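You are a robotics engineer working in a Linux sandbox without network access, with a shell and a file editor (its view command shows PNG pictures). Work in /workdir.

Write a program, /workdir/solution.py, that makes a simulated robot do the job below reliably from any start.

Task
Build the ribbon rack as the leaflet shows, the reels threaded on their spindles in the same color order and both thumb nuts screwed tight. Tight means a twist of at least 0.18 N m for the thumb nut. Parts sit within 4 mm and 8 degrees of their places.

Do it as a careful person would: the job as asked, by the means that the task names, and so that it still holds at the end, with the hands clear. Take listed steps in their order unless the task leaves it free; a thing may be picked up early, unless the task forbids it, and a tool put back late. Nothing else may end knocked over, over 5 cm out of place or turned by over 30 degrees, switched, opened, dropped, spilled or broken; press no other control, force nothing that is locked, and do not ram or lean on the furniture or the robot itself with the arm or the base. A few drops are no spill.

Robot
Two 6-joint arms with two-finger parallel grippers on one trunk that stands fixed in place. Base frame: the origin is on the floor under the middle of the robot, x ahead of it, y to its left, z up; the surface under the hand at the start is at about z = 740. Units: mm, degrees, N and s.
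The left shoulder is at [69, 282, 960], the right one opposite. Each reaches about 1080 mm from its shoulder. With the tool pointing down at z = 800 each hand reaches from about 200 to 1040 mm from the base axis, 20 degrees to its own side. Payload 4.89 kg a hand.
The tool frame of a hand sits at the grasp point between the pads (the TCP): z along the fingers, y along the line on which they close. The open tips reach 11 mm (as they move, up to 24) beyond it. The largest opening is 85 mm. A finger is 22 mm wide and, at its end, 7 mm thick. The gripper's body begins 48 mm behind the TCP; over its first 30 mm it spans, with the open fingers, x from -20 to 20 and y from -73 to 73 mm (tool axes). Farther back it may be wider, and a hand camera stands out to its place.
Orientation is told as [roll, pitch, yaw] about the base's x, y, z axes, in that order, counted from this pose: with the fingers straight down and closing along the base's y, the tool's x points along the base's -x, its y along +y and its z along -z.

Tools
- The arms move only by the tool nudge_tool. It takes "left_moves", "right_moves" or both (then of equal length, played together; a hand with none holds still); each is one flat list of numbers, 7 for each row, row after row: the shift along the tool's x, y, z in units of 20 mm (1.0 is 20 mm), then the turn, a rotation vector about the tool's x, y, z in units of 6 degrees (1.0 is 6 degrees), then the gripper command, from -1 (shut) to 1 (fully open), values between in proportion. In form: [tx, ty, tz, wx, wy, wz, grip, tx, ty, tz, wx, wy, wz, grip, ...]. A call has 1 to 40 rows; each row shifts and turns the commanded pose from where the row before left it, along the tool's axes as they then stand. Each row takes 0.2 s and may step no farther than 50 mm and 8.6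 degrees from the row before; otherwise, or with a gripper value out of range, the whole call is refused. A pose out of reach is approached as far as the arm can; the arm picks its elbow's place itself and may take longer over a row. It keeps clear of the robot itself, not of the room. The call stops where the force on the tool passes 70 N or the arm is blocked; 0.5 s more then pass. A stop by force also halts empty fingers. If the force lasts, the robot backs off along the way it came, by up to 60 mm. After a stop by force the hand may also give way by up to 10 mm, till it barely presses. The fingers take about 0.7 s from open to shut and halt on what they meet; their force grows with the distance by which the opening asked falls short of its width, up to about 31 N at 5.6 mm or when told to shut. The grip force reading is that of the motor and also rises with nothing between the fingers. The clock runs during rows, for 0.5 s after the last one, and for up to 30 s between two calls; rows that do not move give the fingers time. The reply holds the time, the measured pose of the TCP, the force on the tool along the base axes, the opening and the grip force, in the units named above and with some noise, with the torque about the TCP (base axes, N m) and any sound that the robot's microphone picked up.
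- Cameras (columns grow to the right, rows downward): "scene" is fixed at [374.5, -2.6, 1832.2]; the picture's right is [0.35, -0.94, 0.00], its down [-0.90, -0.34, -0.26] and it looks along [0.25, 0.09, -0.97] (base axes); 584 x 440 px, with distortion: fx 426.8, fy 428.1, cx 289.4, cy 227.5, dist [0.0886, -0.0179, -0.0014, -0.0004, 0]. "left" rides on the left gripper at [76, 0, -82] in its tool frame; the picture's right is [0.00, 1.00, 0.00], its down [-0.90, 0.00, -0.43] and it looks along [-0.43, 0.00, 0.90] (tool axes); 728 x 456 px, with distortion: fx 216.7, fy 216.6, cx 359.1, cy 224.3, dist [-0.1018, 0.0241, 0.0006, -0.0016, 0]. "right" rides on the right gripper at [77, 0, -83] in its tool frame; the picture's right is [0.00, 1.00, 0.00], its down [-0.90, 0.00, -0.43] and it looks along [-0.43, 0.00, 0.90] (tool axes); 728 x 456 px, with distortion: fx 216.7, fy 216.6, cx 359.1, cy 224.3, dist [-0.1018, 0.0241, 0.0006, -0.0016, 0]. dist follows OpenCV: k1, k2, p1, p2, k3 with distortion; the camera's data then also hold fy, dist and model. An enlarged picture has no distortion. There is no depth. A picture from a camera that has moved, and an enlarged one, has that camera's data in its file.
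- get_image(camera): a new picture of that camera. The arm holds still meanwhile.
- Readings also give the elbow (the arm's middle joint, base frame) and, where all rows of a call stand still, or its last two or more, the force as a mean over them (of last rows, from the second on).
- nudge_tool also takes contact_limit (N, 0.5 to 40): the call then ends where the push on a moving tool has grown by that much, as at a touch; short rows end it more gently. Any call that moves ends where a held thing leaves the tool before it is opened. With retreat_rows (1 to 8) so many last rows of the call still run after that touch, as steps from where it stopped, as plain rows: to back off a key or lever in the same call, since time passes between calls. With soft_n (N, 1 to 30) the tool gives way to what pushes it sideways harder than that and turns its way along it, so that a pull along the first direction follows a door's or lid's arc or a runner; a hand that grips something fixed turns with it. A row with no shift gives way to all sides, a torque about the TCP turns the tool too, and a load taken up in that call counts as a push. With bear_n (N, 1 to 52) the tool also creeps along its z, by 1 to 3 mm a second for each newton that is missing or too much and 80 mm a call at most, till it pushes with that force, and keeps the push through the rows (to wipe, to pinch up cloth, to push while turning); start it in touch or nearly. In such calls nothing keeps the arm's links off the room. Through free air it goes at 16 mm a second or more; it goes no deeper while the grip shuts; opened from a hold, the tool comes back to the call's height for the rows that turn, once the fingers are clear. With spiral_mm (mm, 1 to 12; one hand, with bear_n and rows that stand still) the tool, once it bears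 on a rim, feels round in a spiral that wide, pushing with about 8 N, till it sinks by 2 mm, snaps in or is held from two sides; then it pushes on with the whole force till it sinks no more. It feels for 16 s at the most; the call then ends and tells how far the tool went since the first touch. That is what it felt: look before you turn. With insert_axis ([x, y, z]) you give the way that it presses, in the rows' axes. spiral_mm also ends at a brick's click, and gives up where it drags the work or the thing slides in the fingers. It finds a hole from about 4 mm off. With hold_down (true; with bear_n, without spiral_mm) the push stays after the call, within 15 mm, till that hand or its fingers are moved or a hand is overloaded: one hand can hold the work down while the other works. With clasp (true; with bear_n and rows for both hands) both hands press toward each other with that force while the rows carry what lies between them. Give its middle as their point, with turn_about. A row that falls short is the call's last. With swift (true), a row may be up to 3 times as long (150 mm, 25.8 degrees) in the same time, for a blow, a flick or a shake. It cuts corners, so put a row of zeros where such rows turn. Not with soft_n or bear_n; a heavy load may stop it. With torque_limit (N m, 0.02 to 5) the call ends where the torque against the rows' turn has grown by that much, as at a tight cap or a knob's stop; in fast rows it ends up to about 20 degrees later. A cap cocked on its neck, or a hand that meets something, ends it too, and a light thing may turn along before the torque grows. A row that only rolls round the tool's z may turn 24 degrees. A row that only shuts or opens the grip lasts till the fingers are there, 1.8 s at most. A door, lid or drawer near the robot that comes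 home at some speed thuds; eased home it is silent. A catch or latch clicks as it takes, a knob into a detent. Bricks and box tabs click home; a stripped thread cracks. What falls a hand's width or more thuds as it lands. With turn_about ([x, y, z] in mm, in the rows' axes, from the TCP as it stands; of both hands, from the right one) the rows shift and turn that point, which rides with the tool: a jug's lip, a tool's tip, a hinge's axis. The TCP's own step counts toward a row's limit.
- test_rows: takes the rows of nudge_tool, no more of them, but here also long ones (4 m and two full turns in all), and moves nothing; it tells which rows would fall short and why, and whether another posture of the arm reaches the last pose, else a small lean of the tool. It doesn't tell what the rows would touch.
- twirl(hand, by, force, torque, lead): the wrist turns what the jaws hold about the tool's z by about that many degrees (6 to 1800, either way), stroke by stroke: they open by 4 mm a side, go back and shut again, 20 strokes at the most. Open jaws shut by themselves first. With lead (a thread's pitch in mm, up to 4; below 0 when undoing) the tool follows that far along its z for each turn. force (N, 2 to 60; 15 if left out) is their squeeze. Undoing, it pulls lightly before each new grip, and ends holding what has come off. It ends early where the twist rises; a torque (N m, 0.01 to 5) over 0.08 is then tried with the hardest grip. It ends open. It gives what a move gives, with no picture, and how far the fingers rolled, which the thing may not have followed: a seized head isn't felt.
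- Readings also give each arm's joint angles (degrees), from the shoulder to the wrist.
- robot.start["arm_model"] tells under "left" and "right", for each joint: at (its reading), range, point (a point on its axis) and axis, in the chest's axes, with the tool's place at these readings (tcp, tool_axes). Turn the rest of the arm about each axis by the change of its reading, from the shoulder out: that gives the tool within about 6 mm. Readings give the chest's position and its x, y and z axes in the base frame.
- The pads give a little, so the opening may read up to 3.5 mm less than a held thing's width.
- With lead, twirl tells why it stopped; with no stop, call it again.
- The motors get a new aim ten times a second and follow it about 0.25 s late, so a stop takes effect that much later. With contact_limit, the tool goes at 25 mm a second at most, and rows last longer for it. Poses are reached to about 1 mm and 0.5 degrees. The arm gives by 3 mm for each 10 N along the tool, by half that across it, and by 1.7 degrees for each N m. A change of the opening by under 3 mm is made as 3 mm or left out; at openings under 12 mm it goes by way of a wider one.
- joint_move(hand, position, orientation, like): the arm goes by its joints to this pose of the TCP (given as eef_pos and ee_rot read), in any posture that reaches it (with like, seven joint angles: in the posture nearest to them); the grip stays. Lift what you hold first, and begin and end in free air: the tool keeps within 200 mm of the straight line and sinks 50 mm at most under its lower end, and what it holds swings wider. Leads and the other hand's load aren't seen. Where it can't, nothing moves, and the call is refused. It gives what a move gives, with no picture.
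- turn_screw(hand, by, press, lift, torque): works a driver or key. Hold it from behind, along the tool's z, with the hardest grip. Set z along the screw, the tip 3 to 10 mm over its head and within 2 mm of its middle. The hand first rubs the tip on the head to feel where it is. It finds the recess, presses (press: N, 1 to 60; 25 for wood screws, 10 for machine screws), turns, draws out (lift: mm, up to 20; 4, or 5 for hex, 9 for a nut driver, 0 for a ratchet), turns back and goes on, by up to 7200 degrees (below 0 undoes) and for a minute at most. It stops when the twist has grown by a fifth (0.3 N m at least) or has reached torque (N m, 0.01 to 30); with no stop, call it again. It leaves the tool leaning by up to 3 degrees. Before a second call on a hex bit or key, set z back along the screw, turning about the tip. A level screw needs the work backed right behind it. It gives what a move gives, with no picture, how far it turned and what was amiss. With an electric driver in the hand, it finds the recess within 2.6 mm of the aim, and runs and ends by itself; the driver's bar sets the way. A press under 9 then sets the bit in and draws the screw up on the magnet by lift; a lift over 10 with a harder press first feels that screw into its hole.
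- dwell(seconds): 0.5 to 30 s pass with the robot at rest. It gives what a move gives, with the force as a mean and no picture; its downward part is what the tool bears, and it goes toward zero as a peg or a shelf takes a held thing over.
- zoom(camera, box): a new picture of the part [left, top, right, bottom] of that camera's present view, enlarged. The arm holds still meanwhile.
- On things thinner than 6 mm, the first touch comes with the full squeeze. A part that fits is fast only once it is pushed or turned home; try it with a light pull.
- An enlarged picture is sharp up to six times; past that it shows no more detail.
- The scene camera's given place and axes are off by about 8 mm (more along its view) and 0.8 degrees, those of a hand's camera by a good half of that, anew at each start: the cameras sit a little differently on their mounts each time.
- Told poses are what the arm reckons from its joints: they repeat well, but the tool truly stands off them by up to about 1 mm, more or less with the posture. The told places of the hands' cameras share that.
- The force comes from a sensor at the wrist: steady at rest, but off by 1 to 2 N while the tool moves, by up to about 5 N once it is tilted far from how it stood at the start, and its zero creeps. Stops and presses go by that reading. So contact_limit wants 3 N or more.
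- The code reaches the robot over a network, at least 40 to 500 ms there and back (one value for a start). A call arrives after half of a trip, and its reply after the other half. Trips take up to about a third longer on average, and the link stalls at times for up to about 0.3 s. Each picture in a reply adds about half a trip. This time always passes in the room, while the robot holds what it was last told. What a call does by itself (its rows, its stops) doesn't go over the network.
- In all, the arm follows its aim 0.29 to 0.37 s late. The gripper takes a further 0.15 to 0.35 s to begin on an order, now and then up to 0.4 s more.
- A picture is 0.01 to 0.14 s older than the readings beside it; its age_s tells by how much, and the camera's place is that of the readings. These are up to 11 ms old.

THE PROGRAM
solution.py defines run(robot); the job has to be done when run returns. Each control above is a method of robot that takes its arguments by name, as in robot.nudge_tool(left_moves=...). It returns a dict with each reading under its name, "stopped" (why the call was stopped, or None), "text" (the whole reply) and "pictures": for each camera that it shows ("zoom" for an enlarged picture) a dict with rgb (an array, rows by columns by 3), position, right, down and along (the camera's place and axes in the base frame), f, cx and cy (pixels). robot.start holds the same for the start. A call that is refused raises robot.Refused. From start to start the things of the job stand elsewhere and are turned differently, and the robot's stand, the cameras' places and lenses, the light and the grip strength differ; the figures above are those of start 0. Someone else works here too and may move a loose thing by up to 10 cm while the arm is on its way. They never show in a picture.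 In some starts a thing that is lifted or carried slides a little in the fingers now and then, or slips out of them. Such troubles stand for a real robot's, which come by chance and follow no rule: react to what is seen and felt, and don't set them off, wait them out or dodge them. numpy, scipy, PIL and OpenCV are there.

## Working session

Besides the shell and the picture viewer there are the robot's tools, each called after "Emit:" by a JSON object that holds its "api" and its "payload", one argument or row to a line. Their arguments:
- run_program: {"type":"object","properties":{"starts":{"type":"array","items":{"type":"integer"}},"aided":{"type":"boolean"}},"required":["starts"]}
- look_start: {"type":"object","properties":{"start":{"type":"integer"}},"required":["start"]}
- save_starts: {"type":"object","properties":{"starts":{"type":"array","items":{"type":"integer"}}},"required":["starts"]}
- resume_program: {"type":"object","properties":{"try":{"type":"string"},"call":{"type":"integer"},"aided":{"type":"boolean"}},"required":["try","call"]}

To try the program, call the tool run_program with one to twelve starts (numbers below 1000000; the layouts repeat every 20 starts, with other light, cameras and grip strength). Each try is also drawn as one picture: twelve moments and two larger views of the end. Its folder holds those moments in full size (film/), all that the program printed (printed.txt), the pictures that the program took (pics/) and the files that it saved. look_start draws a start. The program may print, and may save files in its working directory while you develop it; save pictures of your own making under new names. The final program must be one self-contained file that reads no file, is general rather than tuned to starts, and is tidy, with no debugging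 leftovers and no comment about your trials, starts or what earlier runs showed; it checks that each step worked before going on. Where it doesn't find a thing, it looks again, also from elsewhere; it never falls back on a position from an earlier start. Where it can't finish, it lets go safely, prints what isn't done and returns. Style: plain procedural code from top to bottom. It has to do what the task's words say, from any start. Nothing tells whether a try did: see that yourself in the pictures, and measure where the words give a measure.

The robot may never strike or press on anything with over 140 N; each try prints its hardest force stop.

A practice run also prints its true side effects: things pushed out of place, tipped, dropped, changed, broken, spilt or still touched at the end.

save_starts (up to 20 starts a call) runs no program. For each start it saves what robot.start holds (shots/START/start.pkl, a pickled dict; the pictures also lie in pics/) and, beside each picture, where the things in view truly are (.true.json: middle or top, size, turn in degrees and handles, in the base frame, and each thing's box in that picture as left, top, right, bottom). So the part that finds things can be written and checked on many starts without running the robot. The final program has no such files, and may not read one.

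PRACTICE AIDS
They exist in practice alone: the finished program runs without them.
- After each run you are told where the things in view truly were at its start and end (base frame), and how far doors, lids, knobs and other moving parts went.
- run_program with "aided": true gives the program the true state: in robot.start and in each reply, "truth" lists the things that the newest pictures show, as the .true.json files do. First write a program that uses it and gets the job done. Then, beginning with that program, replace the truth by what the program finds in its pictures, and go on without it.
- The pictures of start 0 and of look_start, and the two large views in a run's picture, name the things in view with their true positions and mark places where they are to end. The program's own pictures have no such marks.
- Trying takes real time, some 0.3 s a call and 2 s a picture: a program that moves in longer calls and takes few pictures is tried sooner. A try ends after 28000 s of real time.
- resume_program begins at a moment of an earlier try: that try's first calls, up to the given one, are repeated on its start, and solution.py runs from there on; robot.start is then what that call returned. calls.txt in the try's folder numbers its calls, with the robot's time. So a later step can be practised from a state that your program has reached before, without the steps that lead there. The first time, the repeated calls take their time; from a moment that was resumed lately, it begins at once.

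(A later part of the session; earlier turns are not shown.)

Emit:
{"api": "run_program", "payload": {
  "starts": [480,481,482,483,484,485,486,487,488,489]
}}

```text
start 480: the program ran to its end; ended at 1603 s after 568 calls; force stops 0; side effects: none; picture: runs/075_start480/film.png
truly, at the start (base frame, mm): rack base middle [735.0, 50.0, 759.0], turned -90.0 degrees; slotted side middle [775.0, 205.0, 793.0], turned -90.0 degrees; keeper strip middle [732.0, 344.0, 756.0], turned 84.0 degrees; slotted side middle [775.0, 265.0, 793.0], turned -90.0 degrees; keeper strip middle [628.0, 466.0, 752.0], turned -15.0 degrees; spindle middle [765.0, 386.0, 765.0], turned 90.0 degrees; ribbon reel middle [770.0, -230.0, 759.0], turned 25.0 degrees; ribbon reel middle [600.0, -130.0, 759.0], turned -90.0 degrees; ribbon reel middle [544.0, -47.0, 759.0], turned 87.0 degrees; ribbon reel middle [817.0, -106.0, 759.0], turned 94.0 degrees; spindle middle [765.0, 436.0, 765.0], turned 90.0 degrees; ribbon reel middle [634.0, -246.0, 759.0], turned 149.0 degrees; ribbon reel middle [787.0, -325.0, 759.0], turned -48.0 degrees; ribbon reel middle [700.0, -130.0, 759.0], turned -90.0 degrees; ribbon reel middle [621.0, -355.0, 759.0], turned 159.0 degrees; guide hoop middle [585.0, 235.0, 774.0], turned -90.0 degrees
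truly, at the end (base frame, mm): rack base middle [735.0, 50.0, 759.0], turned -90.0 degrees; slotted side middle [748.0, -19.0, 797.0], turned -90.0 degrees; keeper strip middle [749.0, 119.0, 825.0], turned 90.0 degrees; slotted side middle [748.0, 119.0, 797.0], turned -90.0 degrees; keeper strip middle [748.0, -20.0, 825.0], turned -90.0 degrees; spindle middle [784.0, 50.0, 805.0], turned 180.0 degrees; ribbon reel middle [713.0, 97.0, 803.0], turned 0.0 degrees; ribbon reel middle [713.0, 75.0, 803.0], turned 180.0 degrees; ribbon reel middle [713.0, 25.0, 803.0], turned 180.0 degrees; ribbon reel middle [713.0, 3.0, 803.0], turned 180.0 degrees; spindle middle [713.0, 50.0, 805.0], turned 180.0 degrees; ribbon reel middle [785.0, 97.0, 803.0], turned 0.0 degrees; ribbon reel middle [784.0, 75.0, 803.0], turned 180.0 degrees; ribbon reel middle [784.0, 25.0, 803.0], turned 0.0 degrees; ribbon reel middle [784.0, 3.0, 803.0], turned 180.0 degrees; guide hoop middle [663.0, 50.0, 778.0], turned -90.0 degrees
The ribbon rack is built.

start 481: the program ran to its end; ended at 1804 s after 616 calls; force stops 0; side effects: none; picture: runs/075_start481/film.png
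truly, at the start (base frame, mm): rack base middle [676.0, -46.0, 759.0], turned -91.0 degrees; slotted side middle [719.0, 108.0, 793.0], turned -91.0 degrees; keeper strip middle [492.0, 168.0, 756.0], turned 165.0 degrees; slotted side middle [720.0, 168.0, 793.0], turned -91.0 degrees; keeper strip middle [671.0, 229.0, 756.0], turned -66.0 degrees; spindle middle [712.0, 289.0, 765.0], turned 89.0 degrees; ribbon reel middle [736.0, -317.0, 759.0], turned -91.0 degrees; ribbon reel middle [485.0, -177.0, 759.0], turned 111.0 degrees; ribbon reel middle [511.0, -403.0, 759.0], turned 57.0 degrees; ribbon reel middle [738.0, -227.0, 759.0], turned -91.0 degrees; spindle middle [713.0, 339.0, 765.0], turned 89.0 degrees; ribbon reel middle [512.0, -309.0, 759.0], turned -173.0 degrees; ribbon reel middle [785.0, -407.0, 759.0], turned 123.0 degrees; ribbon reel middle [624.0, -197.0, 759.0], turned 108.0 degrees; ribbon reel middle [608.0, -323.0, 759.0], turned -35.0 degrees; guide hoop middle [530.0, 142.0, 774.0], turned -91.0 degrees
truly, at the end (base frame, mm): rack base middle [676.0, -46.0, 759.0], turned -91.0 degrees; slotted side middle [688.0, -116.0, 797.0], turned -91.0 degrees; keeper strip middle [690.0, 23.0, 825.0], turned -91.0 degrees; slotted side middle [691.0, 22.0, 797.0], turned -91.0 degrees; keeper strip middle [687.0, -115.0, 825.0], turned -91.0 degrees; spindle middle [725.0, -49.0, 805.0], turned -1.0 degrees; ribbon reel middle [654.0, 0.0, 803.0], turned 179.0 degrees; ribbon reel middle [654.0, -22.0, 803.0], turned -1.0 degrees; ribbon reel middle [652.0, -72.0, 803.0], turned 179.0 degrees; ribbon reel middle [652.0, -94.0, 803.0], turned -1.0 degrees; spindle middle [653.0, -47.0, 805.0], turned -1.0 degrees; ribbon reel middle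 [726.0, -2.0, 803.0], turned 179.0 degrees; ribbon reel middle [726.0, -24.0, 803.0], turned -1.0 degrees; ribbon reel middle [724.0, -74.0, 803.0], turned 179.0 degrees; ribbon reel middle [724.0, -96.0, 803.0], turned -1.0 degrees; guide hoop middle [604.0, -44.0, 778.0], turned -91.0 degrees
The ribbon rack is built.

start 482: the program ran to its end; ended at 1812 s after 654 calls; force stops 0; side effects: none; picture: runs/075_start482/film.png
truly, at the start (base frame, mm): rack base middle [735.0, -50.0, 759.0], turned -90.0 degrees; slotted side middle [775.0, 105.0, 793.0], turned -90.0 degrees; keeper strip middle [637.0, 147.0, 756.0], turned 2.0 degrees; slotted side middle [775.0, 165.0, 793.0], turned -90.0 degrees; keeper strip middle [628.0, 351.0, 756.0], turned -153.0 degrees; spindle middle [765.0, 286.0, 765.0], turned 90.0 degrees; ribbon reel middle [864.0, -315.0, 759.0], turned -178.0 degrees; ribbon reel middle [586.0, -187.0, 759.0], turned -32.0 degrees; ribbon reel middle [628.0, -286.0, 759.0], turned 51.0 degrees; ribbon reel middle [800.0, -230.0, 759.0], turned -90.0 degrees; spindle middle [765.0, 336.0, 765.0], turned 90.0 degrees; ribbon reel middle [571.0, -395.0, 759.0], turned 42.0 degrees; ribbon reel middle [781.0, -377.0, 759.0], turned -47.0 degrees; ribbon reel middle [715.0, -204.0, 759.0], turned -80.0 degrees; ribbon reel middle [735.0, -492.0, 757.0], turned 12.0 degrees; guide hoop middle [585.0, 135.0, 774.0], turned -90.0 degrees
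truly, at the end (base frame, mm): rack base middle [735.0, -49.0, 759.0], turned -89.0 degrees; slotted side middle [750.0, -117.0, 797.0], turned -89.0 degrees; keeper strip middle [750.0, -117.0, 825.0], turned -89.0 degrees; slotted side middle [747.0, 21.0, 797.0], turned -89.0 degrees; keeper strip middle [748.0, 20.0, 825.0], turned -89.0 degrees; spindle middle [713.0, -50.0, 805.0], turned -179.0 degrees; ribbon reel middle [712.0, -3.0, 803.0], turned 1.0 degrees; ribbon reel middle [713.0, -25.0, 803.0], turned -179.0 degrees; ribbon reel middle [714.0, -75.0, 803.0], turned -179.0 degrees; ribbon reel middle [714.0, -97.0, 803.0], turned 1.0 degrees; spindle middle [785.0, -49.0, 805.0], turned -179.0 degrees; ribbon reel middle [785.0, -2.0, 803.0], turned 1.0 degrees; ribbon reel middle [784.0, -24.0, 803.0], turned -179.0 degrees; ribbon reel middle [786.0, -74.0, 803.0], turned 1.0 degrees; ribbon reel middle [786.0, -96.0, 803.0], turned 1.0 degrees; guide hoop middle [663.0, -50.0, 778.0], turned -89.0 degrees
The ribbon rack is built.

start 483: the program ran to its end; ended at 1572 s after 590 calls; force stops 0; side effects: none; picture: runs/075_start483/film.png
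truly, at the start (base frame, mm): rack base middle [785.0, -100.0, 759.0], turned -90.0 degrees; slotted side middle [825.0, 55.0, 793.0], turned -90.0 degrees; keeper strip middle [563.0, 238.0, 748.0], turned 8.0 degrees; slotted side middle [825.0, 115.0, 793.0], turned -90.0 degrees; keeper strip middle [720.0, 94.0, 756.0], turned -154.0 degrees; spindle middle [815.0, 236.0, 765.0], turned 90.0 degrees; ribbon reel middle [973.0, -362.0, 751.0], turned -146.0 degrees; ribbon reel middle [616.0, -70.0, 759.0], turned -24.0 degrees; ribbon reel middle [749.0, -371.0, 759.0], turned 31.0 degrees; ribbon reel middle [871.0, -251.0, 759.0], turned 104.0 degrees; spindle middle [815.0, 286.0, 765.0], turned 90.0 degrees; ribbon reel middle [574.0, -407.0, 757.0], turned -71.0 degrees; ribbon reel middle [670.0, -523.0, 759.0], turned 122.0 degrees; ribbon reel middle [746.0, -244.0, 759.0], turned 12.0 degrees; ribbon reel middle [799.0, -539.0, 757.0], turned 101.0 degrees; guide hoop middle [635.0, 85.0, 774.0], turned -90.0 degrees
truly, at the end (base frame, mm): rack base middle [785.0, -100.0, 759.0], turned -90.0 degrees; slotted side middle [799.0, -169.0, 797.0], turned -90.0 degrees; keeper strip middle [798.0, -30.0, 825.0], turned -90.0 degrees; slotted side middle [799.0, -31.0, 797.0], turned -90.0 degrees; keeper strip middle [798.0, -168.0, 825.0], turned 90.0 degrees; spindle middle [835.0, -99.0, 805.0], turned 180.0 degrees; ribbon reel middle [763.0, -53.0, 803.0], turned 180.0 degrees; ribbon reel middle [763.0, -75.0, 803.0], turned 180.0 degrees; ribbon reel middle [763.0, -125.0, 803.0], turned -180.0 degrees; ribbon reel middle [762.0, -147.0, 803.0], turned -180.0 degrees; spindle middle [763.0, -100.0, 805.0], turned 180.0 degrees; ribbon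 reel middle [835.0, -52.0, 803.0], turned 180.0 degrees; ribbon reel middle [834.0, -124.0, 803.0], turned 180.0 degrees; guide hoop middle [712.0, -99.0, 778.0], turned -90.0 degrees; thumb nut middle [799.0, -169.0, 840.0], turned 122.0 degrees; thumb nut middle [799.0, -31.0, 840.0], turned 75.0 degrees
The ribbon rack is built.

start 484: the program ran to its end; ended at 1716 s after 596 calls; force stops 0; side effects: none; picture: runs/075_start484/film.png
truly, at the start (base frame, mm): rack base middle [585.0, -100.0, 759.0], turned -90.0 degrees; slotted side middle [625.0, 55.0, 793.0], turned -90.0 degrees; keeper strip middle [419.0, 290.0, 756.0], turned -13.0 degrees; slotted side middle [625.0, 115.0, 793.0], turned -90.0 degrees; keeper strip middle [492.0, 201.0, 756.0], turned 171.0 degrees; spindle middle [615.0, 236.0, 765.0], turned 90.0 degrees; ribbon reel middle [728.0, -371.0, 757.0], turned 143.0 degrees; ribbon reel middle [428.0, -143.0, 759.0], turned 110.0 degrees; ribbon reel middle [421.0, -455.0, 759.0], turned 160.0 degrees; ribbon reel middle [640.0, -310.0, 759.0], turned 1.0 degrees; spindle middle [615.0, 286.0, 765.0], turned 90.0 degrees; ribbon reel middle [551.0, -509.0, 759.0], turned -179.0 degrees; ribbon reel middle [660.0, -523.0, 759.0], turned -8.0 degrees; ribbon reel middle [550.0, -280.0, 759.0], turned -90.0 degrees; ribbon reel middle [556.0, -412.0, 759.0], turned -141.0 degrees; guide hoop middle [435.0, 85.0, 774.0], turned -90.0 degrees
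truly, at the end (base frame, mm): rack base middle [586.0, -100.0, 759.0], turned -90.0 degrees; slotted side middle [600.0, -169.0, 797.0], turned -89.0 degrees; keeper strip middle [601.0, -170.0, 825.0], turned -89.0 degrees; slotted side middle [599.0, -31.0, 797.0], turned -89.0 degrees; keeper strip middle [598.0, -31.0, 825.0], turned -90.0 degrees; spindle middle [635.0, -99.0, 805.0], turned -180.0 degrees; ribbon reel middle [564.0, -51.0, 803.0], turned 0.0 degrees; ribbon reel middle [564.0, -73.0, 803.0], turned 0.0 degrees; ribbon reel middle [564.0, -123.0, 803.0], turned 0.0 degrees; ribbon reel middle [564.0, -145.0, 803.0], turned 0.0 degrees; spindle middle [564.0, -98.0, 805.0], turned -180.0 degrees; ribbon reel middle [635.0, -52.0, 803.0], turned -180.0 degrees; ribbon reel middle [635.0, -74.0, 803.0], turned 0.0 degrees; ribbon reel middle [636.0, -124.0, 803.0], turned 0.0 degrees; ribbon reel middle [636.0, -146.0, 803.0], turned 0.0 degrees; guide hoop middle [513.0, -100.0, 778.0], turned -89.0 degrees
The ribbon rack is built.

start 485: the program ran to its end; ended at 1636 s after 587 calls; force stops 0; side effects: none; picture: runs/075_start485/film.png
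truly, at the start (base frame, mm): rack base middle [735.0, -50.0, 759.0], turned -90.0 degrees; slotted side middle [775.0, 105.0, 793.0], turned -90.0 degrees; keeper strip middle [536.0, 90.0, 756.0], turned -11.0 degrees; slotted side middle [775.0, 165.0, 793.0], turned -90.0 degrees; keeper strip middle [560.0, 310.0, 752.0], turned -76.0 degrees; spindle middle [765.0, 286.0, 765.0], turned 90.0 degrees; ribbon reel middle [795.0, -333.0, 759.0], turned -105.0 degrees; ribbon reel middle [626.0, -194.0, 759.0], turned -101.0 degrees; ribbon reel middle [596.0, -435.0, 759.0], turned -69.0 degrees; ribbon reel middle [810.0, -198.0, 759.0], turned -103.0 degrees; spindle middle [765.0, 336.0, 765.0], turned 90.0 degrees; ribbon reel middle [542.0, -199.0, 759.0], turned 79.0 degrees; ribbon reel middle [798.0, -460.0, 759.0], turned -138.0 degrees; ribbon reel middle [723.0, -190.0, 759.0], turned -93.0 degrees; ribbon reel middle [714.0, -313.0, 759.0], turned -173.0 degrees; guide hoop middle [585.0, 135.0, 774.0], turned -90.0 degrees
truly, at the end (base frame, mm): rack base middle [735.0, -50.0, 759.0], turned -90.0 degrees; slotted side middle [748.0, -119.0, 797.0], turned -90.0 degrees; keeper strip middle [748.0, 20.0, 825.0], turned 90.0 degrees; slotted side middle [749.0, 19.0, 797.0], turned -90.0 degrees; keeper strip middle [749.0, -119.0, 825.0], turned -90.0 degrees; spindle middle [784.0, -52.0, 805.0], turned 180.0 degrees; ribbon reel middle [713.0, -5.0, 803.0], turned 179.0 degrees; ribbon reel middle [713.0, -27.0, 803.0], turned 179.0 degrees; ribbon reel middle [712.0, -77.0, 803.0], turned -1.0 degrees; ribbon reel middle [712.0, -99.0, 803.0], turned -1.0 degrees; spindle middle [712.0, -52.0, 805.0], turned 179.0 degrees; ribbon reel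 middle [784.0, -5.0, 803.0], turned 0.0 degrees; ribbon reel middle [784.0, -27.0, 803.0], turned 180.0 degrees; ribbon reel middle [784.0, -77.0, 803.0], turned 0.0 degrees; ribbon reel middle [784.0, -99.0, 803.0], turned 0.0 degrees; guide hoop middle [662.0, -49.0, 778.0], turned -90.0 degrees
The ribbon rack is built.

start 486: the program ran to its end; ended at 1540 s after 616 calls; force stops 0; side effects: none; picture: runs/075_start486/film.png
truly, at the start (base frame, mm): rack base middle [635.0, 0.0, 759.0], turned -90.0 degrees; slotted side middle [675.0, 155.0, 793.0], turned -90.0 degrees; keeper strip middle [669.0, 429.0, 756.0], turned -80.0 degrees; slotted side middle [675.0, 215.0, 793.0], turned -90.0 degrees; keeper strip middle [438.0, 238.0, 756.0], turned -167.0 degrees; spindle middle [665.0, 336.0, 765.0], turned 90.0 degrees; ribbon reel middle [752.0, -279.0, 759.0], turned 60.0 degrees; ribbon reel middle [425.0, -112.0, 757.0], turned 55.0 degrees; ribbon reel middle [519.0, -380.0, 759.0], turned 159.0 degrees; ribbon reel middle [732.0, -195.0, 759.0], turned -90.0 degrees; spindle middle [665.0, 386.0, 765.0], turned 90.0 degrees; ribbon reel middle [607.0, -350.0, 759.0], turned -71.0 degrees; ribbon reel middle [485.0, -202.0, 759.0], turned 72.0 degrees; ribbon reel middle [583.0, -158.0, 759.0], turned 14.0 degrees; ribbon reel middle [605.0, -258.0, 759.0], turned -75.0 degrees; guide hoop middle [485.0, 185.0, 774.0], turned -90.0 degrees
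truly, at the end (base frame, mm): rack base middle [636.0, 0.0, 759.0], turned -90.0 degrees; slotted side middle [650.0, -69.0, 797.0], turned -90.0 degrees; keeper strip middle [650.0, -69.0, 825.0], turned -90.0 degrees; slotted side middle [649.0, 69.0, 797.0], turned -90.0 degrees; keeper strip middle [649.0, 69.0, 825.0], turned -89.0 degrees; spindle middle [685.0, -1.0, 805.0], turned 180.0 degrees; ribbon reel middle [614.0, 48.0, 803.0], turned 0.0 degrees; ribbon reel middle [614.0, 25.0, 803.0], turned 0.0 degrees; ribbon reel middle [614.0, -25.0, 803.0], turned 0.0 degrees; ribbon reel middle [614.0, -47.0, 803.0], turned 0.0 degrees; spindle middle [614.0, 0.0, 805.0], turned -180.0 degrees; ribbon reel middle [685.0, 46.0, 803.0], turned -180.0 degrees; ribbon reel middle [686.0, 24.0, 803.0], turned 0.0 degrees; ribbon reel middle [686.0, -26.0, 803.0], turned -180.0 degrees; ribbon reel middle [685.0, -48.0, 803.0], turned 0.0 degrees; guide hoop middle [563.0, 1.0, 778.0], turned -90.0 degrees
The ribbon rack is built.

start 487: the program ran to its end; ended at 1525 s after 570 calls; force stops 0; side effects: none; picture: runs/075_start487/film.png
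truly, at the start (base frame, mm): rack base middle [735.0, -50.0, 759.0], turned -90.0 degrees; slotted side middle [775.0, 105.0, 793.0], turned -90.0 degrees; keeper strip middle [567.0, 347.0, 756.0], turned 161.0 degrees; slotted side middle [775.0, 165.0, 793.0], turned -90.0 degrees; keeper strip middle [647.0, 228.0, 756.0], turned 170.0 degrees; spindle middle [765.0, 286.0, 765.0], turned 90.0 degrees; ribbon reel middle [844.0, -325.0, 759.0], turned -81.0 degrees; ribbon reel middle [565.0, -235.0, 759.0], turned 123.0 degrees; ribbon reel middle [654.0, -381.0, 759.0], turned -90.0 degrees; ribbon reel middle [800.0, -230.0, 759.0], turned -90.0 degrees; spindle middle [765.0, 336.0, 765.0], turned 90.0 degrees; ribbon reel middle [565.0, -372.0, 759.0], turned -136.0 degrees; ribbon reel middle [787.0, -440.0, 759.0], turned -24.0 degrees; ribbon reel middle [700.0, -230.0, 759.0], turned -90.0 degrees; ribbon reel middle [730.0, -334.0, 759.0], turned -95.0 degrees; guide hoop middle [585.0, 135.0, 774.0], turned -90.0 degrees
truly, at the end (base frame, mm): rack base middle [736.0, -52.0, 759.0], turned -91.0 degrees; slotted side middle [748.0, -121.0, 797.0], turned -91.0 degrees; keeper strip middle [749.0, 17.0, 825.0], turned 89.0 degrees; slotted side middle [750.0, 17.0, 797.0], turned -91.0 degrees; keeper strip middle [747.0, -121.0, 825.0], turned 90.0 degrees; spindle middle [785.0, -53.0, 805.0], turned 179.0 degrees; ribbon reel middle [714.0, -5.0, 803.0], turned 179.0 degrees; ribbon reel middle [714.0, -27.0, 803.0], turned -1.0 degrees; ribbon reel middle [712.0, -77.0, 803.0], turned -1.0 degrees; ribbon reel middle [712.0, -99.0, 803.0], turned -1.0 degrees; spindle middle [713.0, -52.0, 805.0], turned 179.0 degrees; ribbon reel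 middle [786.0, -6.0, 803.0], turned 179.0 degrees; ribbon reel middle [785.0, -28.0, 803.0], turned 179.0 degrees; ribbon reel middle [784.0, -78.0, 803.0], turned -1.0 degrees; ribbon reel middle [784.0, -100.0, 803.0], turned -1.0 degrees; guide hoop middle [663.0, -50.0, 778.0], turned -91.0 degrees
The ribbon rack is built.

start 488: the program ran to its end; ended at 1527 s after 591 calls; force stops 0; side effects: none; picture: runs/075_start488/film.png
truly, at the start (base frame, mm): rack base middle [735.0, 0.0, 759.0], turned -90.0 degrees; slotted side middle [775.0, 155.0, 793.0], turned -90.0 degrees; keeper strip middle [533.0, 249.0, 752.0], turned -160.0 degrees; slotted side middle [775.0, 215.0, 793.0], turned -90.0 degrees; keeper strip middle [566.0, 422.0, 752.0], turned -44.0 degrees; spindle middle [765.0, 336.0, 765.0], turned 90.0 degrees; ribbon reel middle [808.0, -265.0, 759.0], turned -63.0 degrees; ribbon reel middle [542.0, -230.0, 759.0], turned 123.0 degrees; ribbon reel middle [632.0, -406.0, 759.0], turned 15.0 degrees; ribbon reel middle [800.0, -180.0, 759.0], turned -90.0 degrees; spindle middle [765.0, 386.0, 765.0], turned 90.0 degrees; ribbon reel middle [567.0, -39.0, 759.0], turned -148.0 degrees; ribbon reel middle [807.0, -437.0, 757.0], turned -150.0 degrees; ribbon reel middle [700.0, -180.0, 759.0], turned -90.0 degrees; ribbon reel middle [688.0, -260.0, 759.0], turned 2.0 degrees; guide hoop middle [585.0, 185.0, 774.0], turned -90.0 degrees
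truly, at the end (base frame, mm): rack base middle [732.0, 0.0, 759.0], turned -90.0 degrees; slotted side middle [746.0, -69.0, 797.0], turned -90.0 degrees; keeper strip middle [745.0, 69.0, 825.0], turned -88.0 degrees; slotted side middle [745.0, 69.0, 797.0], turned -89.0 degrees; keeper strip middle [745.0, -69.0, 825.0], turned -89.0 degrees; spindle middle [782.0, 1.0, 805.0], turned -180.0 degrees; ribbon reel middle [710.0, 47.0, 803.0], turned -180.0 degrees; ribbon reel middle [710.0, 25.0, 803.0], turned 0.0 degrees; ribbon reel middle [710.0, -25.0, 803.0], turned -180.0 degrees; ribbon reel middle [709.0, -47.0, 803.0], turned 0.0 degrees; spindle middle [709.0, 0.0, 805.0], turned -180.0 degrees; ribbon reel middle [781.0, 48.0, 803.0], turned -180.0 degrees; ribbon reel middle [782.0, 26.0, 803.0], turned 0.0 degrees; ribbon reel middle [781.0, -24.0, 803.0], turned 0.0 degrees; ribbon reel middle [781.0, -46.0, 803.0], turned 0.0 degrees; guide hoop middle [660.0, -1.0, 778.0], turned -90.0 degrees
The ribbon rack is built.

start 489: the program ran to its end; ended at 1513 s after 579 calls; force stops 0; side effects: none; picture: runs/075_start489/film.png
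truly, at the start (base frame, mm): rack base middle [635.0, 50.0, 759.0], turned -90.0 degrees; slotted side middle [675.0, 205.0, 793.0], turned -90.0 degrees; keeper strip middle [465.0, 423.0, 756.0], turned -18.0 degrees; slotted side middle [675.0, 265.0, 793.0], turned -90.0 degrees; keeper strip middle [530.0, 395.0, 756.0], turned 0.0 degrees; spindle middle [665.0, 386.0, 765.0], turned 90.0 degrees; ribbon reel middle [725.0, -222.0, 759.0], turned 127.0 degrees; ribbon reel middle [457.0, -105.0, 759.0], turned 47.0 degrees; ribbon reel middle [617.0, -310.0, 759.0], turned -94.0 degrees; ribbon reel middle [700.0, -130.0, 759.0], turned -90.0 degrees; spindle middle [665.0, 436.0, 765.0], turned 90.0 degrees; ribbon reel middle [489.0, -323.0, 759.0], turned 122.0 degrees; ribbon reel middle [746.0, -372.0, 759.0], turned 169.0 degrees; ribbon reel middle [475.0, 43.0, 759.0], turned -112.0 degrees; ribbon reel middle [443.0, -204.0, 759.0], turned -87.0 degrees; guide hoop middle [485.0, 235.0, 774.0], turned -90.0 degrees
truly, at the end (base frame, mm): rack base middle [636.0, 50.0, 759.0], turned -90.0 degrees; slotted side middle [649.0, -19.0, 797.0], turned -90.0 degrees; keeper strip middle [649.0, -19.0, 825.0], turned -89.0 degrees; slotted side middle [649.0, 119.0, 797.0], turned -89.0 degrees; keeper strip middle [649.0, 119.0, 825.0], turned -90.0 degrees; spindle middle [613.0, 52.0, 805.0], turned -180.0 degrees; ribbon reel middle [613.0, 99.0, 803.0], turned 0.0 degrees; ribbon reel middle [613.0, 77.0, 803.0], turned 0.0 degrees; ribbon reel middle [612.0, 27.0, 803.0], turned 0.0 degrees; ribbon reel middle [613.0, 5.0, 803.0], turned 0.0 degrees; spindle middle [684.0, 52.0, 805.0], turned 180.0 degrees; ribbon reel middle [685.0,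 99.0, 803.0], turned 0.0 degrees; ribbon reel middle [684.0, 77.0, 803.0], turned 0.0 degrees; ribbon reel middle [685.0, 27.0, 803.0], turned 0.0 degrees; ribbon reel middle [684.0, 5.0, 803.0], turned 0.0 degrees; guide hoop middle [563.0, 50.0, 778.0], turned -90.0 degrees
The ribbon rack is built.
```

```bash
cd /workdir && cmp solution.py final5.py && echo same && cat endpics.py && cat seq.py && python3 endpics.py 075 && ls runs | tail -12
```

```text
same
import glob,sys,cv2,numpy as np,json
ims=[]
for d in sorted(glob.glob(f'runs/{sys.argv[1]}_*')):
    fs=sorted(glob.glob(d+'/pics/*.png'),key=lambda f:int(f.split('/')[-1].split('_')[0]))
    for f in fs[::-1]:
        j=json.load(open(f[:-3]+'json'))
        if 1015<j['position'][2]<1045 and j['along'][2]<-0.85 and j['f']<700: break
    im=cv2.imread(f); im=(255*(im/255)**0.7).astype(np.uint8); im=cv2.resize(im,(600,376),interpolation=cv2.INTER_AREA)
    cv2.putText(im,d.split('start')[1],(5,28),0,1,(0,0,255),2); ims.append(im)
while len(ims)%3: ims.append(ims[0]*0)
cv2.imwrite('v/m.png',np.vstack([np.hstack(ims[i:i+3]) for i in range(0,len(ims),3)]))
import glob,sys,cv2,numpy as np,json
def pics(d):
    calls=[l.split() for l in open(d+'/calls.txt')]
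    pc=[int(c[0]) for c in calls if c[-1] in('zoom','get_image')]
    fs=[f for f in sorted(glob.glob(d+'/pics/*.png'),key=lambda f:int(f.split('/')[-1].split('_')[0])) if not f.split('/')[-1].startswith('000')]
    assert len(pc)==len(fs),(len(pc),len(fs))
    return calls,dict(zip(pc,fs))
if __name__=='__main__':
    d=sys.argv[1]; a,b=int(sys.argv[2]),int(sys.argv[3]); cols=int(sys.argv[4]); W=1800//cols; H=W*456//728
    calls,P=pics(d); ims=[]
    for n,f in P.items():
        if a<=n<=b:
            im=cv2.resize(cv2.imread(f),(W,H),interpolation=cv2.INTER_AREA); cv2.putText(im,str(n),(5,22),0,0.7,(0,0,255),2); ims.append(im)
    while len(ims)%cols: ims.append(ims[0]*0)
    cv2.imwrite('v/m.png',np.vstack([np.hstack(ims[i:i+cols]) for i in range(0,len(ims),cols)]))
    print(' '.join(f"{c[0]}{c[-1][0]}{float(c[1])-float(p[1]):.1f}" for p,c in zip(calls,calls[1:]) if a<=int(c[0])<=b))
073_start132
074_start123
075_start480
075_start481
075_start482
075_start483
075_start484
075_start485
075_start486
075_start487
075_start488
075_start489
```

View /workdir/v/m.png

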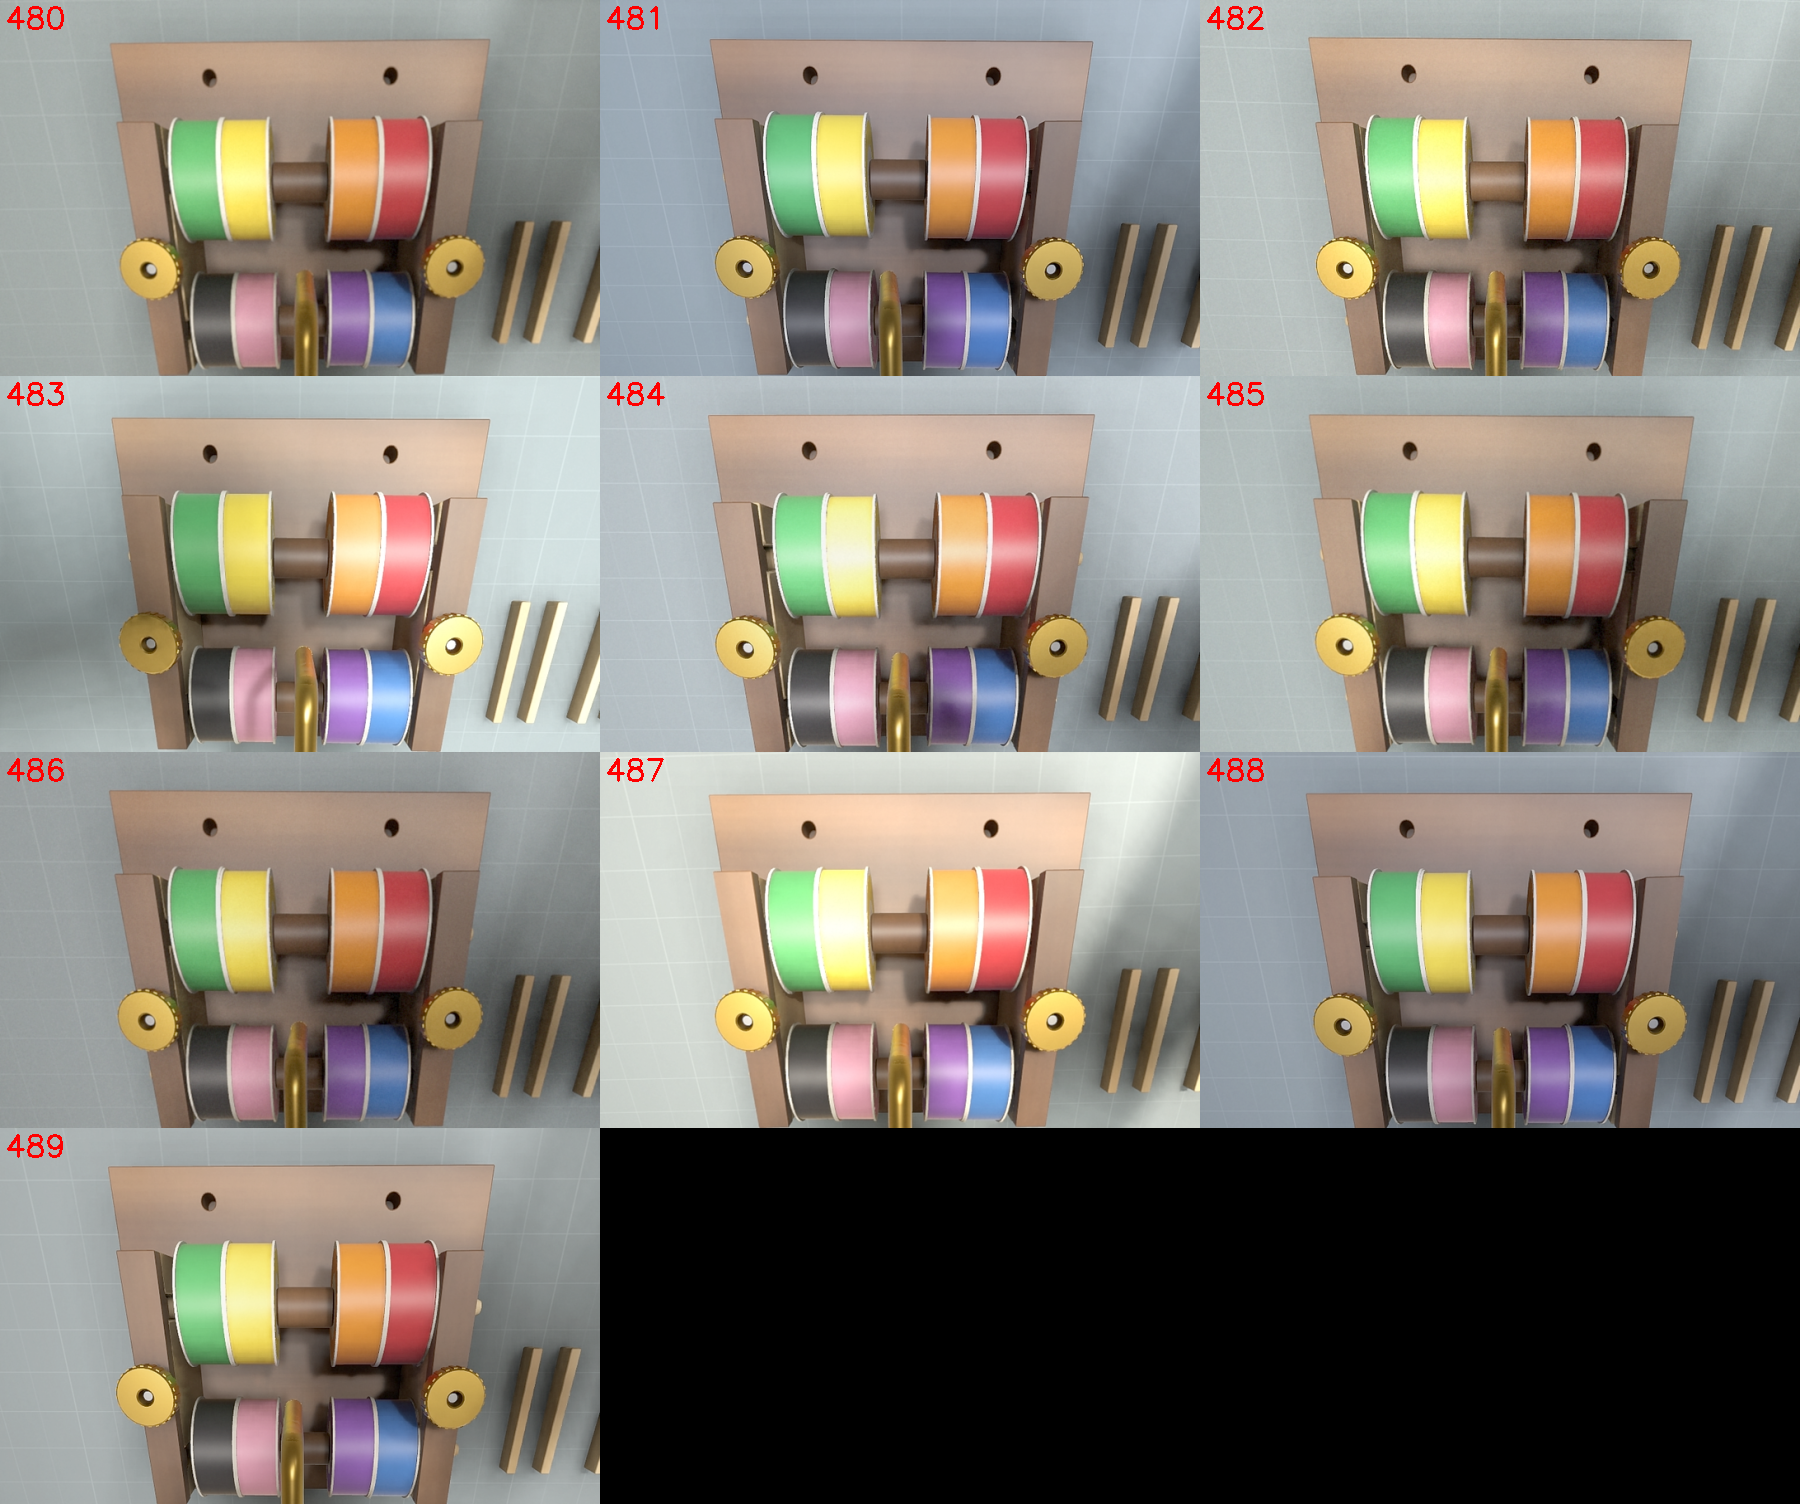

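```bash
cd /workdir && for d in runs/075_*; do echo == $d; cat $d/printed.txt; done; ls runs/075_start483; wc -l solution.py
```

```text
== runs/075_start480
The ribbon rack is built.
== runs/075_start481
The ribbon rack is built.
== runs/075_start482
The ribbon rack is built.
== runs/075_start483
The ribbon rack is built.
== runs/075_start484
The ribbon rack is built.
== runs/075_start485
The ribbon rack is built.
== runs/075_start486
The ribbon rack is built.
== runs/075_start487
The ribbon rack is built.
== runs/075_start488
The ribbon rack is built.
== runs/075_start489
The ribbon rack is built.
calls.txt
film
film.png
pics
printed.txt
solution.py
1980 solution.py
```

```bash
cd /workdir && ls runs/075_start480/film && python3 - <<'E'
import glob,cv2,numpy as np
ims=[]
for d in sorted(glob.glob('runs/075_*')):
    im=cv2.imread(d+'/film.png'); print(im.shape)
    ims.append(im)
E
python3 - <<'E'
import glob,difflib
def seq(d):
    c=[l.split() for l in open(d+'/calls.txt')]
    return c
ref=seq('/workdir/runs/075_start480')
print(ref[:5])
for d in sorted(glob.glob('/workdir/runs/075_*')):
    c=seq(d)
    a=[x[-1] for x in ref]; b=[x[-1] for x in c]
    sm=difflib.SequenceMatcher(None,a,b,autojunk=False)
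    print(d[-3:],len(c),[(t,j1,j2,i2-i1) for t,i1,i2,j1,j2 in sm.get_opcodes() if t!='equal' and (j2-j1)-(i2-i1)>=3])
E
```

```text
00_0s.png
01_41s.png
02_99s.png
03_177s.png
04_262s.png
05_364s.png
06_508s.png
07_702s.png
08_963s.png
09_1190s.png
10_1417s.png
11_1603s.png
(1000, 1280, 3)
(1000, 1280, 3)
(1000, 1280, 3)
(1000, 1280, 3)
(1000, 1280, 3)
(1000, 1280, 3)
(1000, 1280, 3)
(1000, 1280, 3)
(1000, 1280, 3)
(1000, 1280, 3)
[['1', '13.5', 's', 'nudge_tool'], ['2', '16.5', 's', 'nudge_tool'], ['3', '16.8', 's', 'zoom'], ['4', '20.2', 's', 'nudge_tool'], ['5', '20.6', 's', 'zoom']]
480 568 []
481 616 [('insert', 56, 59, 0), ('insert', 320, 341, 0), ('insert', 439, 451, 0), ('insert', 463, 480, 0), ('insert', 507, 534, 0)]
482 654 [('insert', 57, 60, 0), ('insert', 338, 341, 0), ('insert', 367, 370, 0), ('insert', 390, 393, 0), ('insert', 451, 463, 0), ('insert', 478, 481, 0), ('insert', 524, 583, 0), ('insert', 599, 603, 0)]
483 590 [('insert', 69, 98, 0), ('insert', 187, 190, 0), ('insert', 396, 400, 0), ('insert', 401, 428, 0), ('insert', 440, 459, 0)]
484 596 [('insert', 72, 75, 0), ('insert', 89, 93, 0), ('insert', 235, 263, 0), ('insert', 279, 344, 0)]
485 587 [('insert', 88, 265, 0)]
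486 616 [('insert', 137, 150, 0), ('insert', 214, 239, 0), ('insert', 522, 547, 0)]
487 570 [('insert', 188, 191, 0), ('insert', 200, 349, 0), ('insert', 392, 395, 0), ('insert', 452, 455, 0), ('insert', 456, 467, 0), ('insert', 474, 498, 0)]
488 591 [('insert', 89, 93, 0), ('insert', 353, 376, 0)]
489 579 [('insert', 392, 403, 0), ('insert', 433, 440, 0)]
```

```bash
cd /workdir && sed -n '/^def run(/,$p' solution.py; grep -n "^def " solution.py | wc -l; grep -n "print(" solution.py
```

```text
def run(robot):
    """Does the leaflet's steps in their order; where one cannot be done, it lets go and tells what is left."""
    begin(robot)
    world.update({"mat": MAT_HEIGHT, "mat colour": {}, "things": [], "holders": [], "built": {}, "offered": {},
                  "started": {}, "blocked": [], "tried": [], "fallen": [], "way out": {},
                  "held": {hand: None for hand in HANDS}})
    steps = [("finding the kit", prepare),
             ("the right side", fit_side, "right"), ("the left side", fit_side, "left"),
             ("the back spindle", fit_spindle, "back"), ("the front spindle", fit_spindle, "front"),
             ("the right keeper strip", fit_keeper, "right"), ("the left keeper strip", fit_keeper, "left"),
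             ("the right thumb nut", fit_nut, "right"), ("the left thumb nut", fit_nut, "left"),
             ("the guide hoop", fit_hoop)]
    for done, (_, *step) in enumerate(steps):
        setback = persist(*step)
        if setback:
            print(f"Stopped, as {setback}. Not done: {', '.join(name for name, *_ in steps[done:])}.")
            persist(back_off)
            break
    else:
        print("The ribbon rack is built.")
    persist(clear_away)
163
1975:            print(f"Stopped, as {setback}. Not done: {', '.join(name for name, *_ in steps[done:])}.")
1979:        print("The ribbon rack is built.")
```

```bash
cd /workdir && python3 - <<'E'
import glob,cv2,numpy as np
ims=[]
for d in sorted(glob.glob('runs/075_*')):
    im=cv2.imread(d+'/film.png')
    ims.append(im)
cv2.imwrite('v/one.png',ims[3])
E
```

```text
(no output)
```

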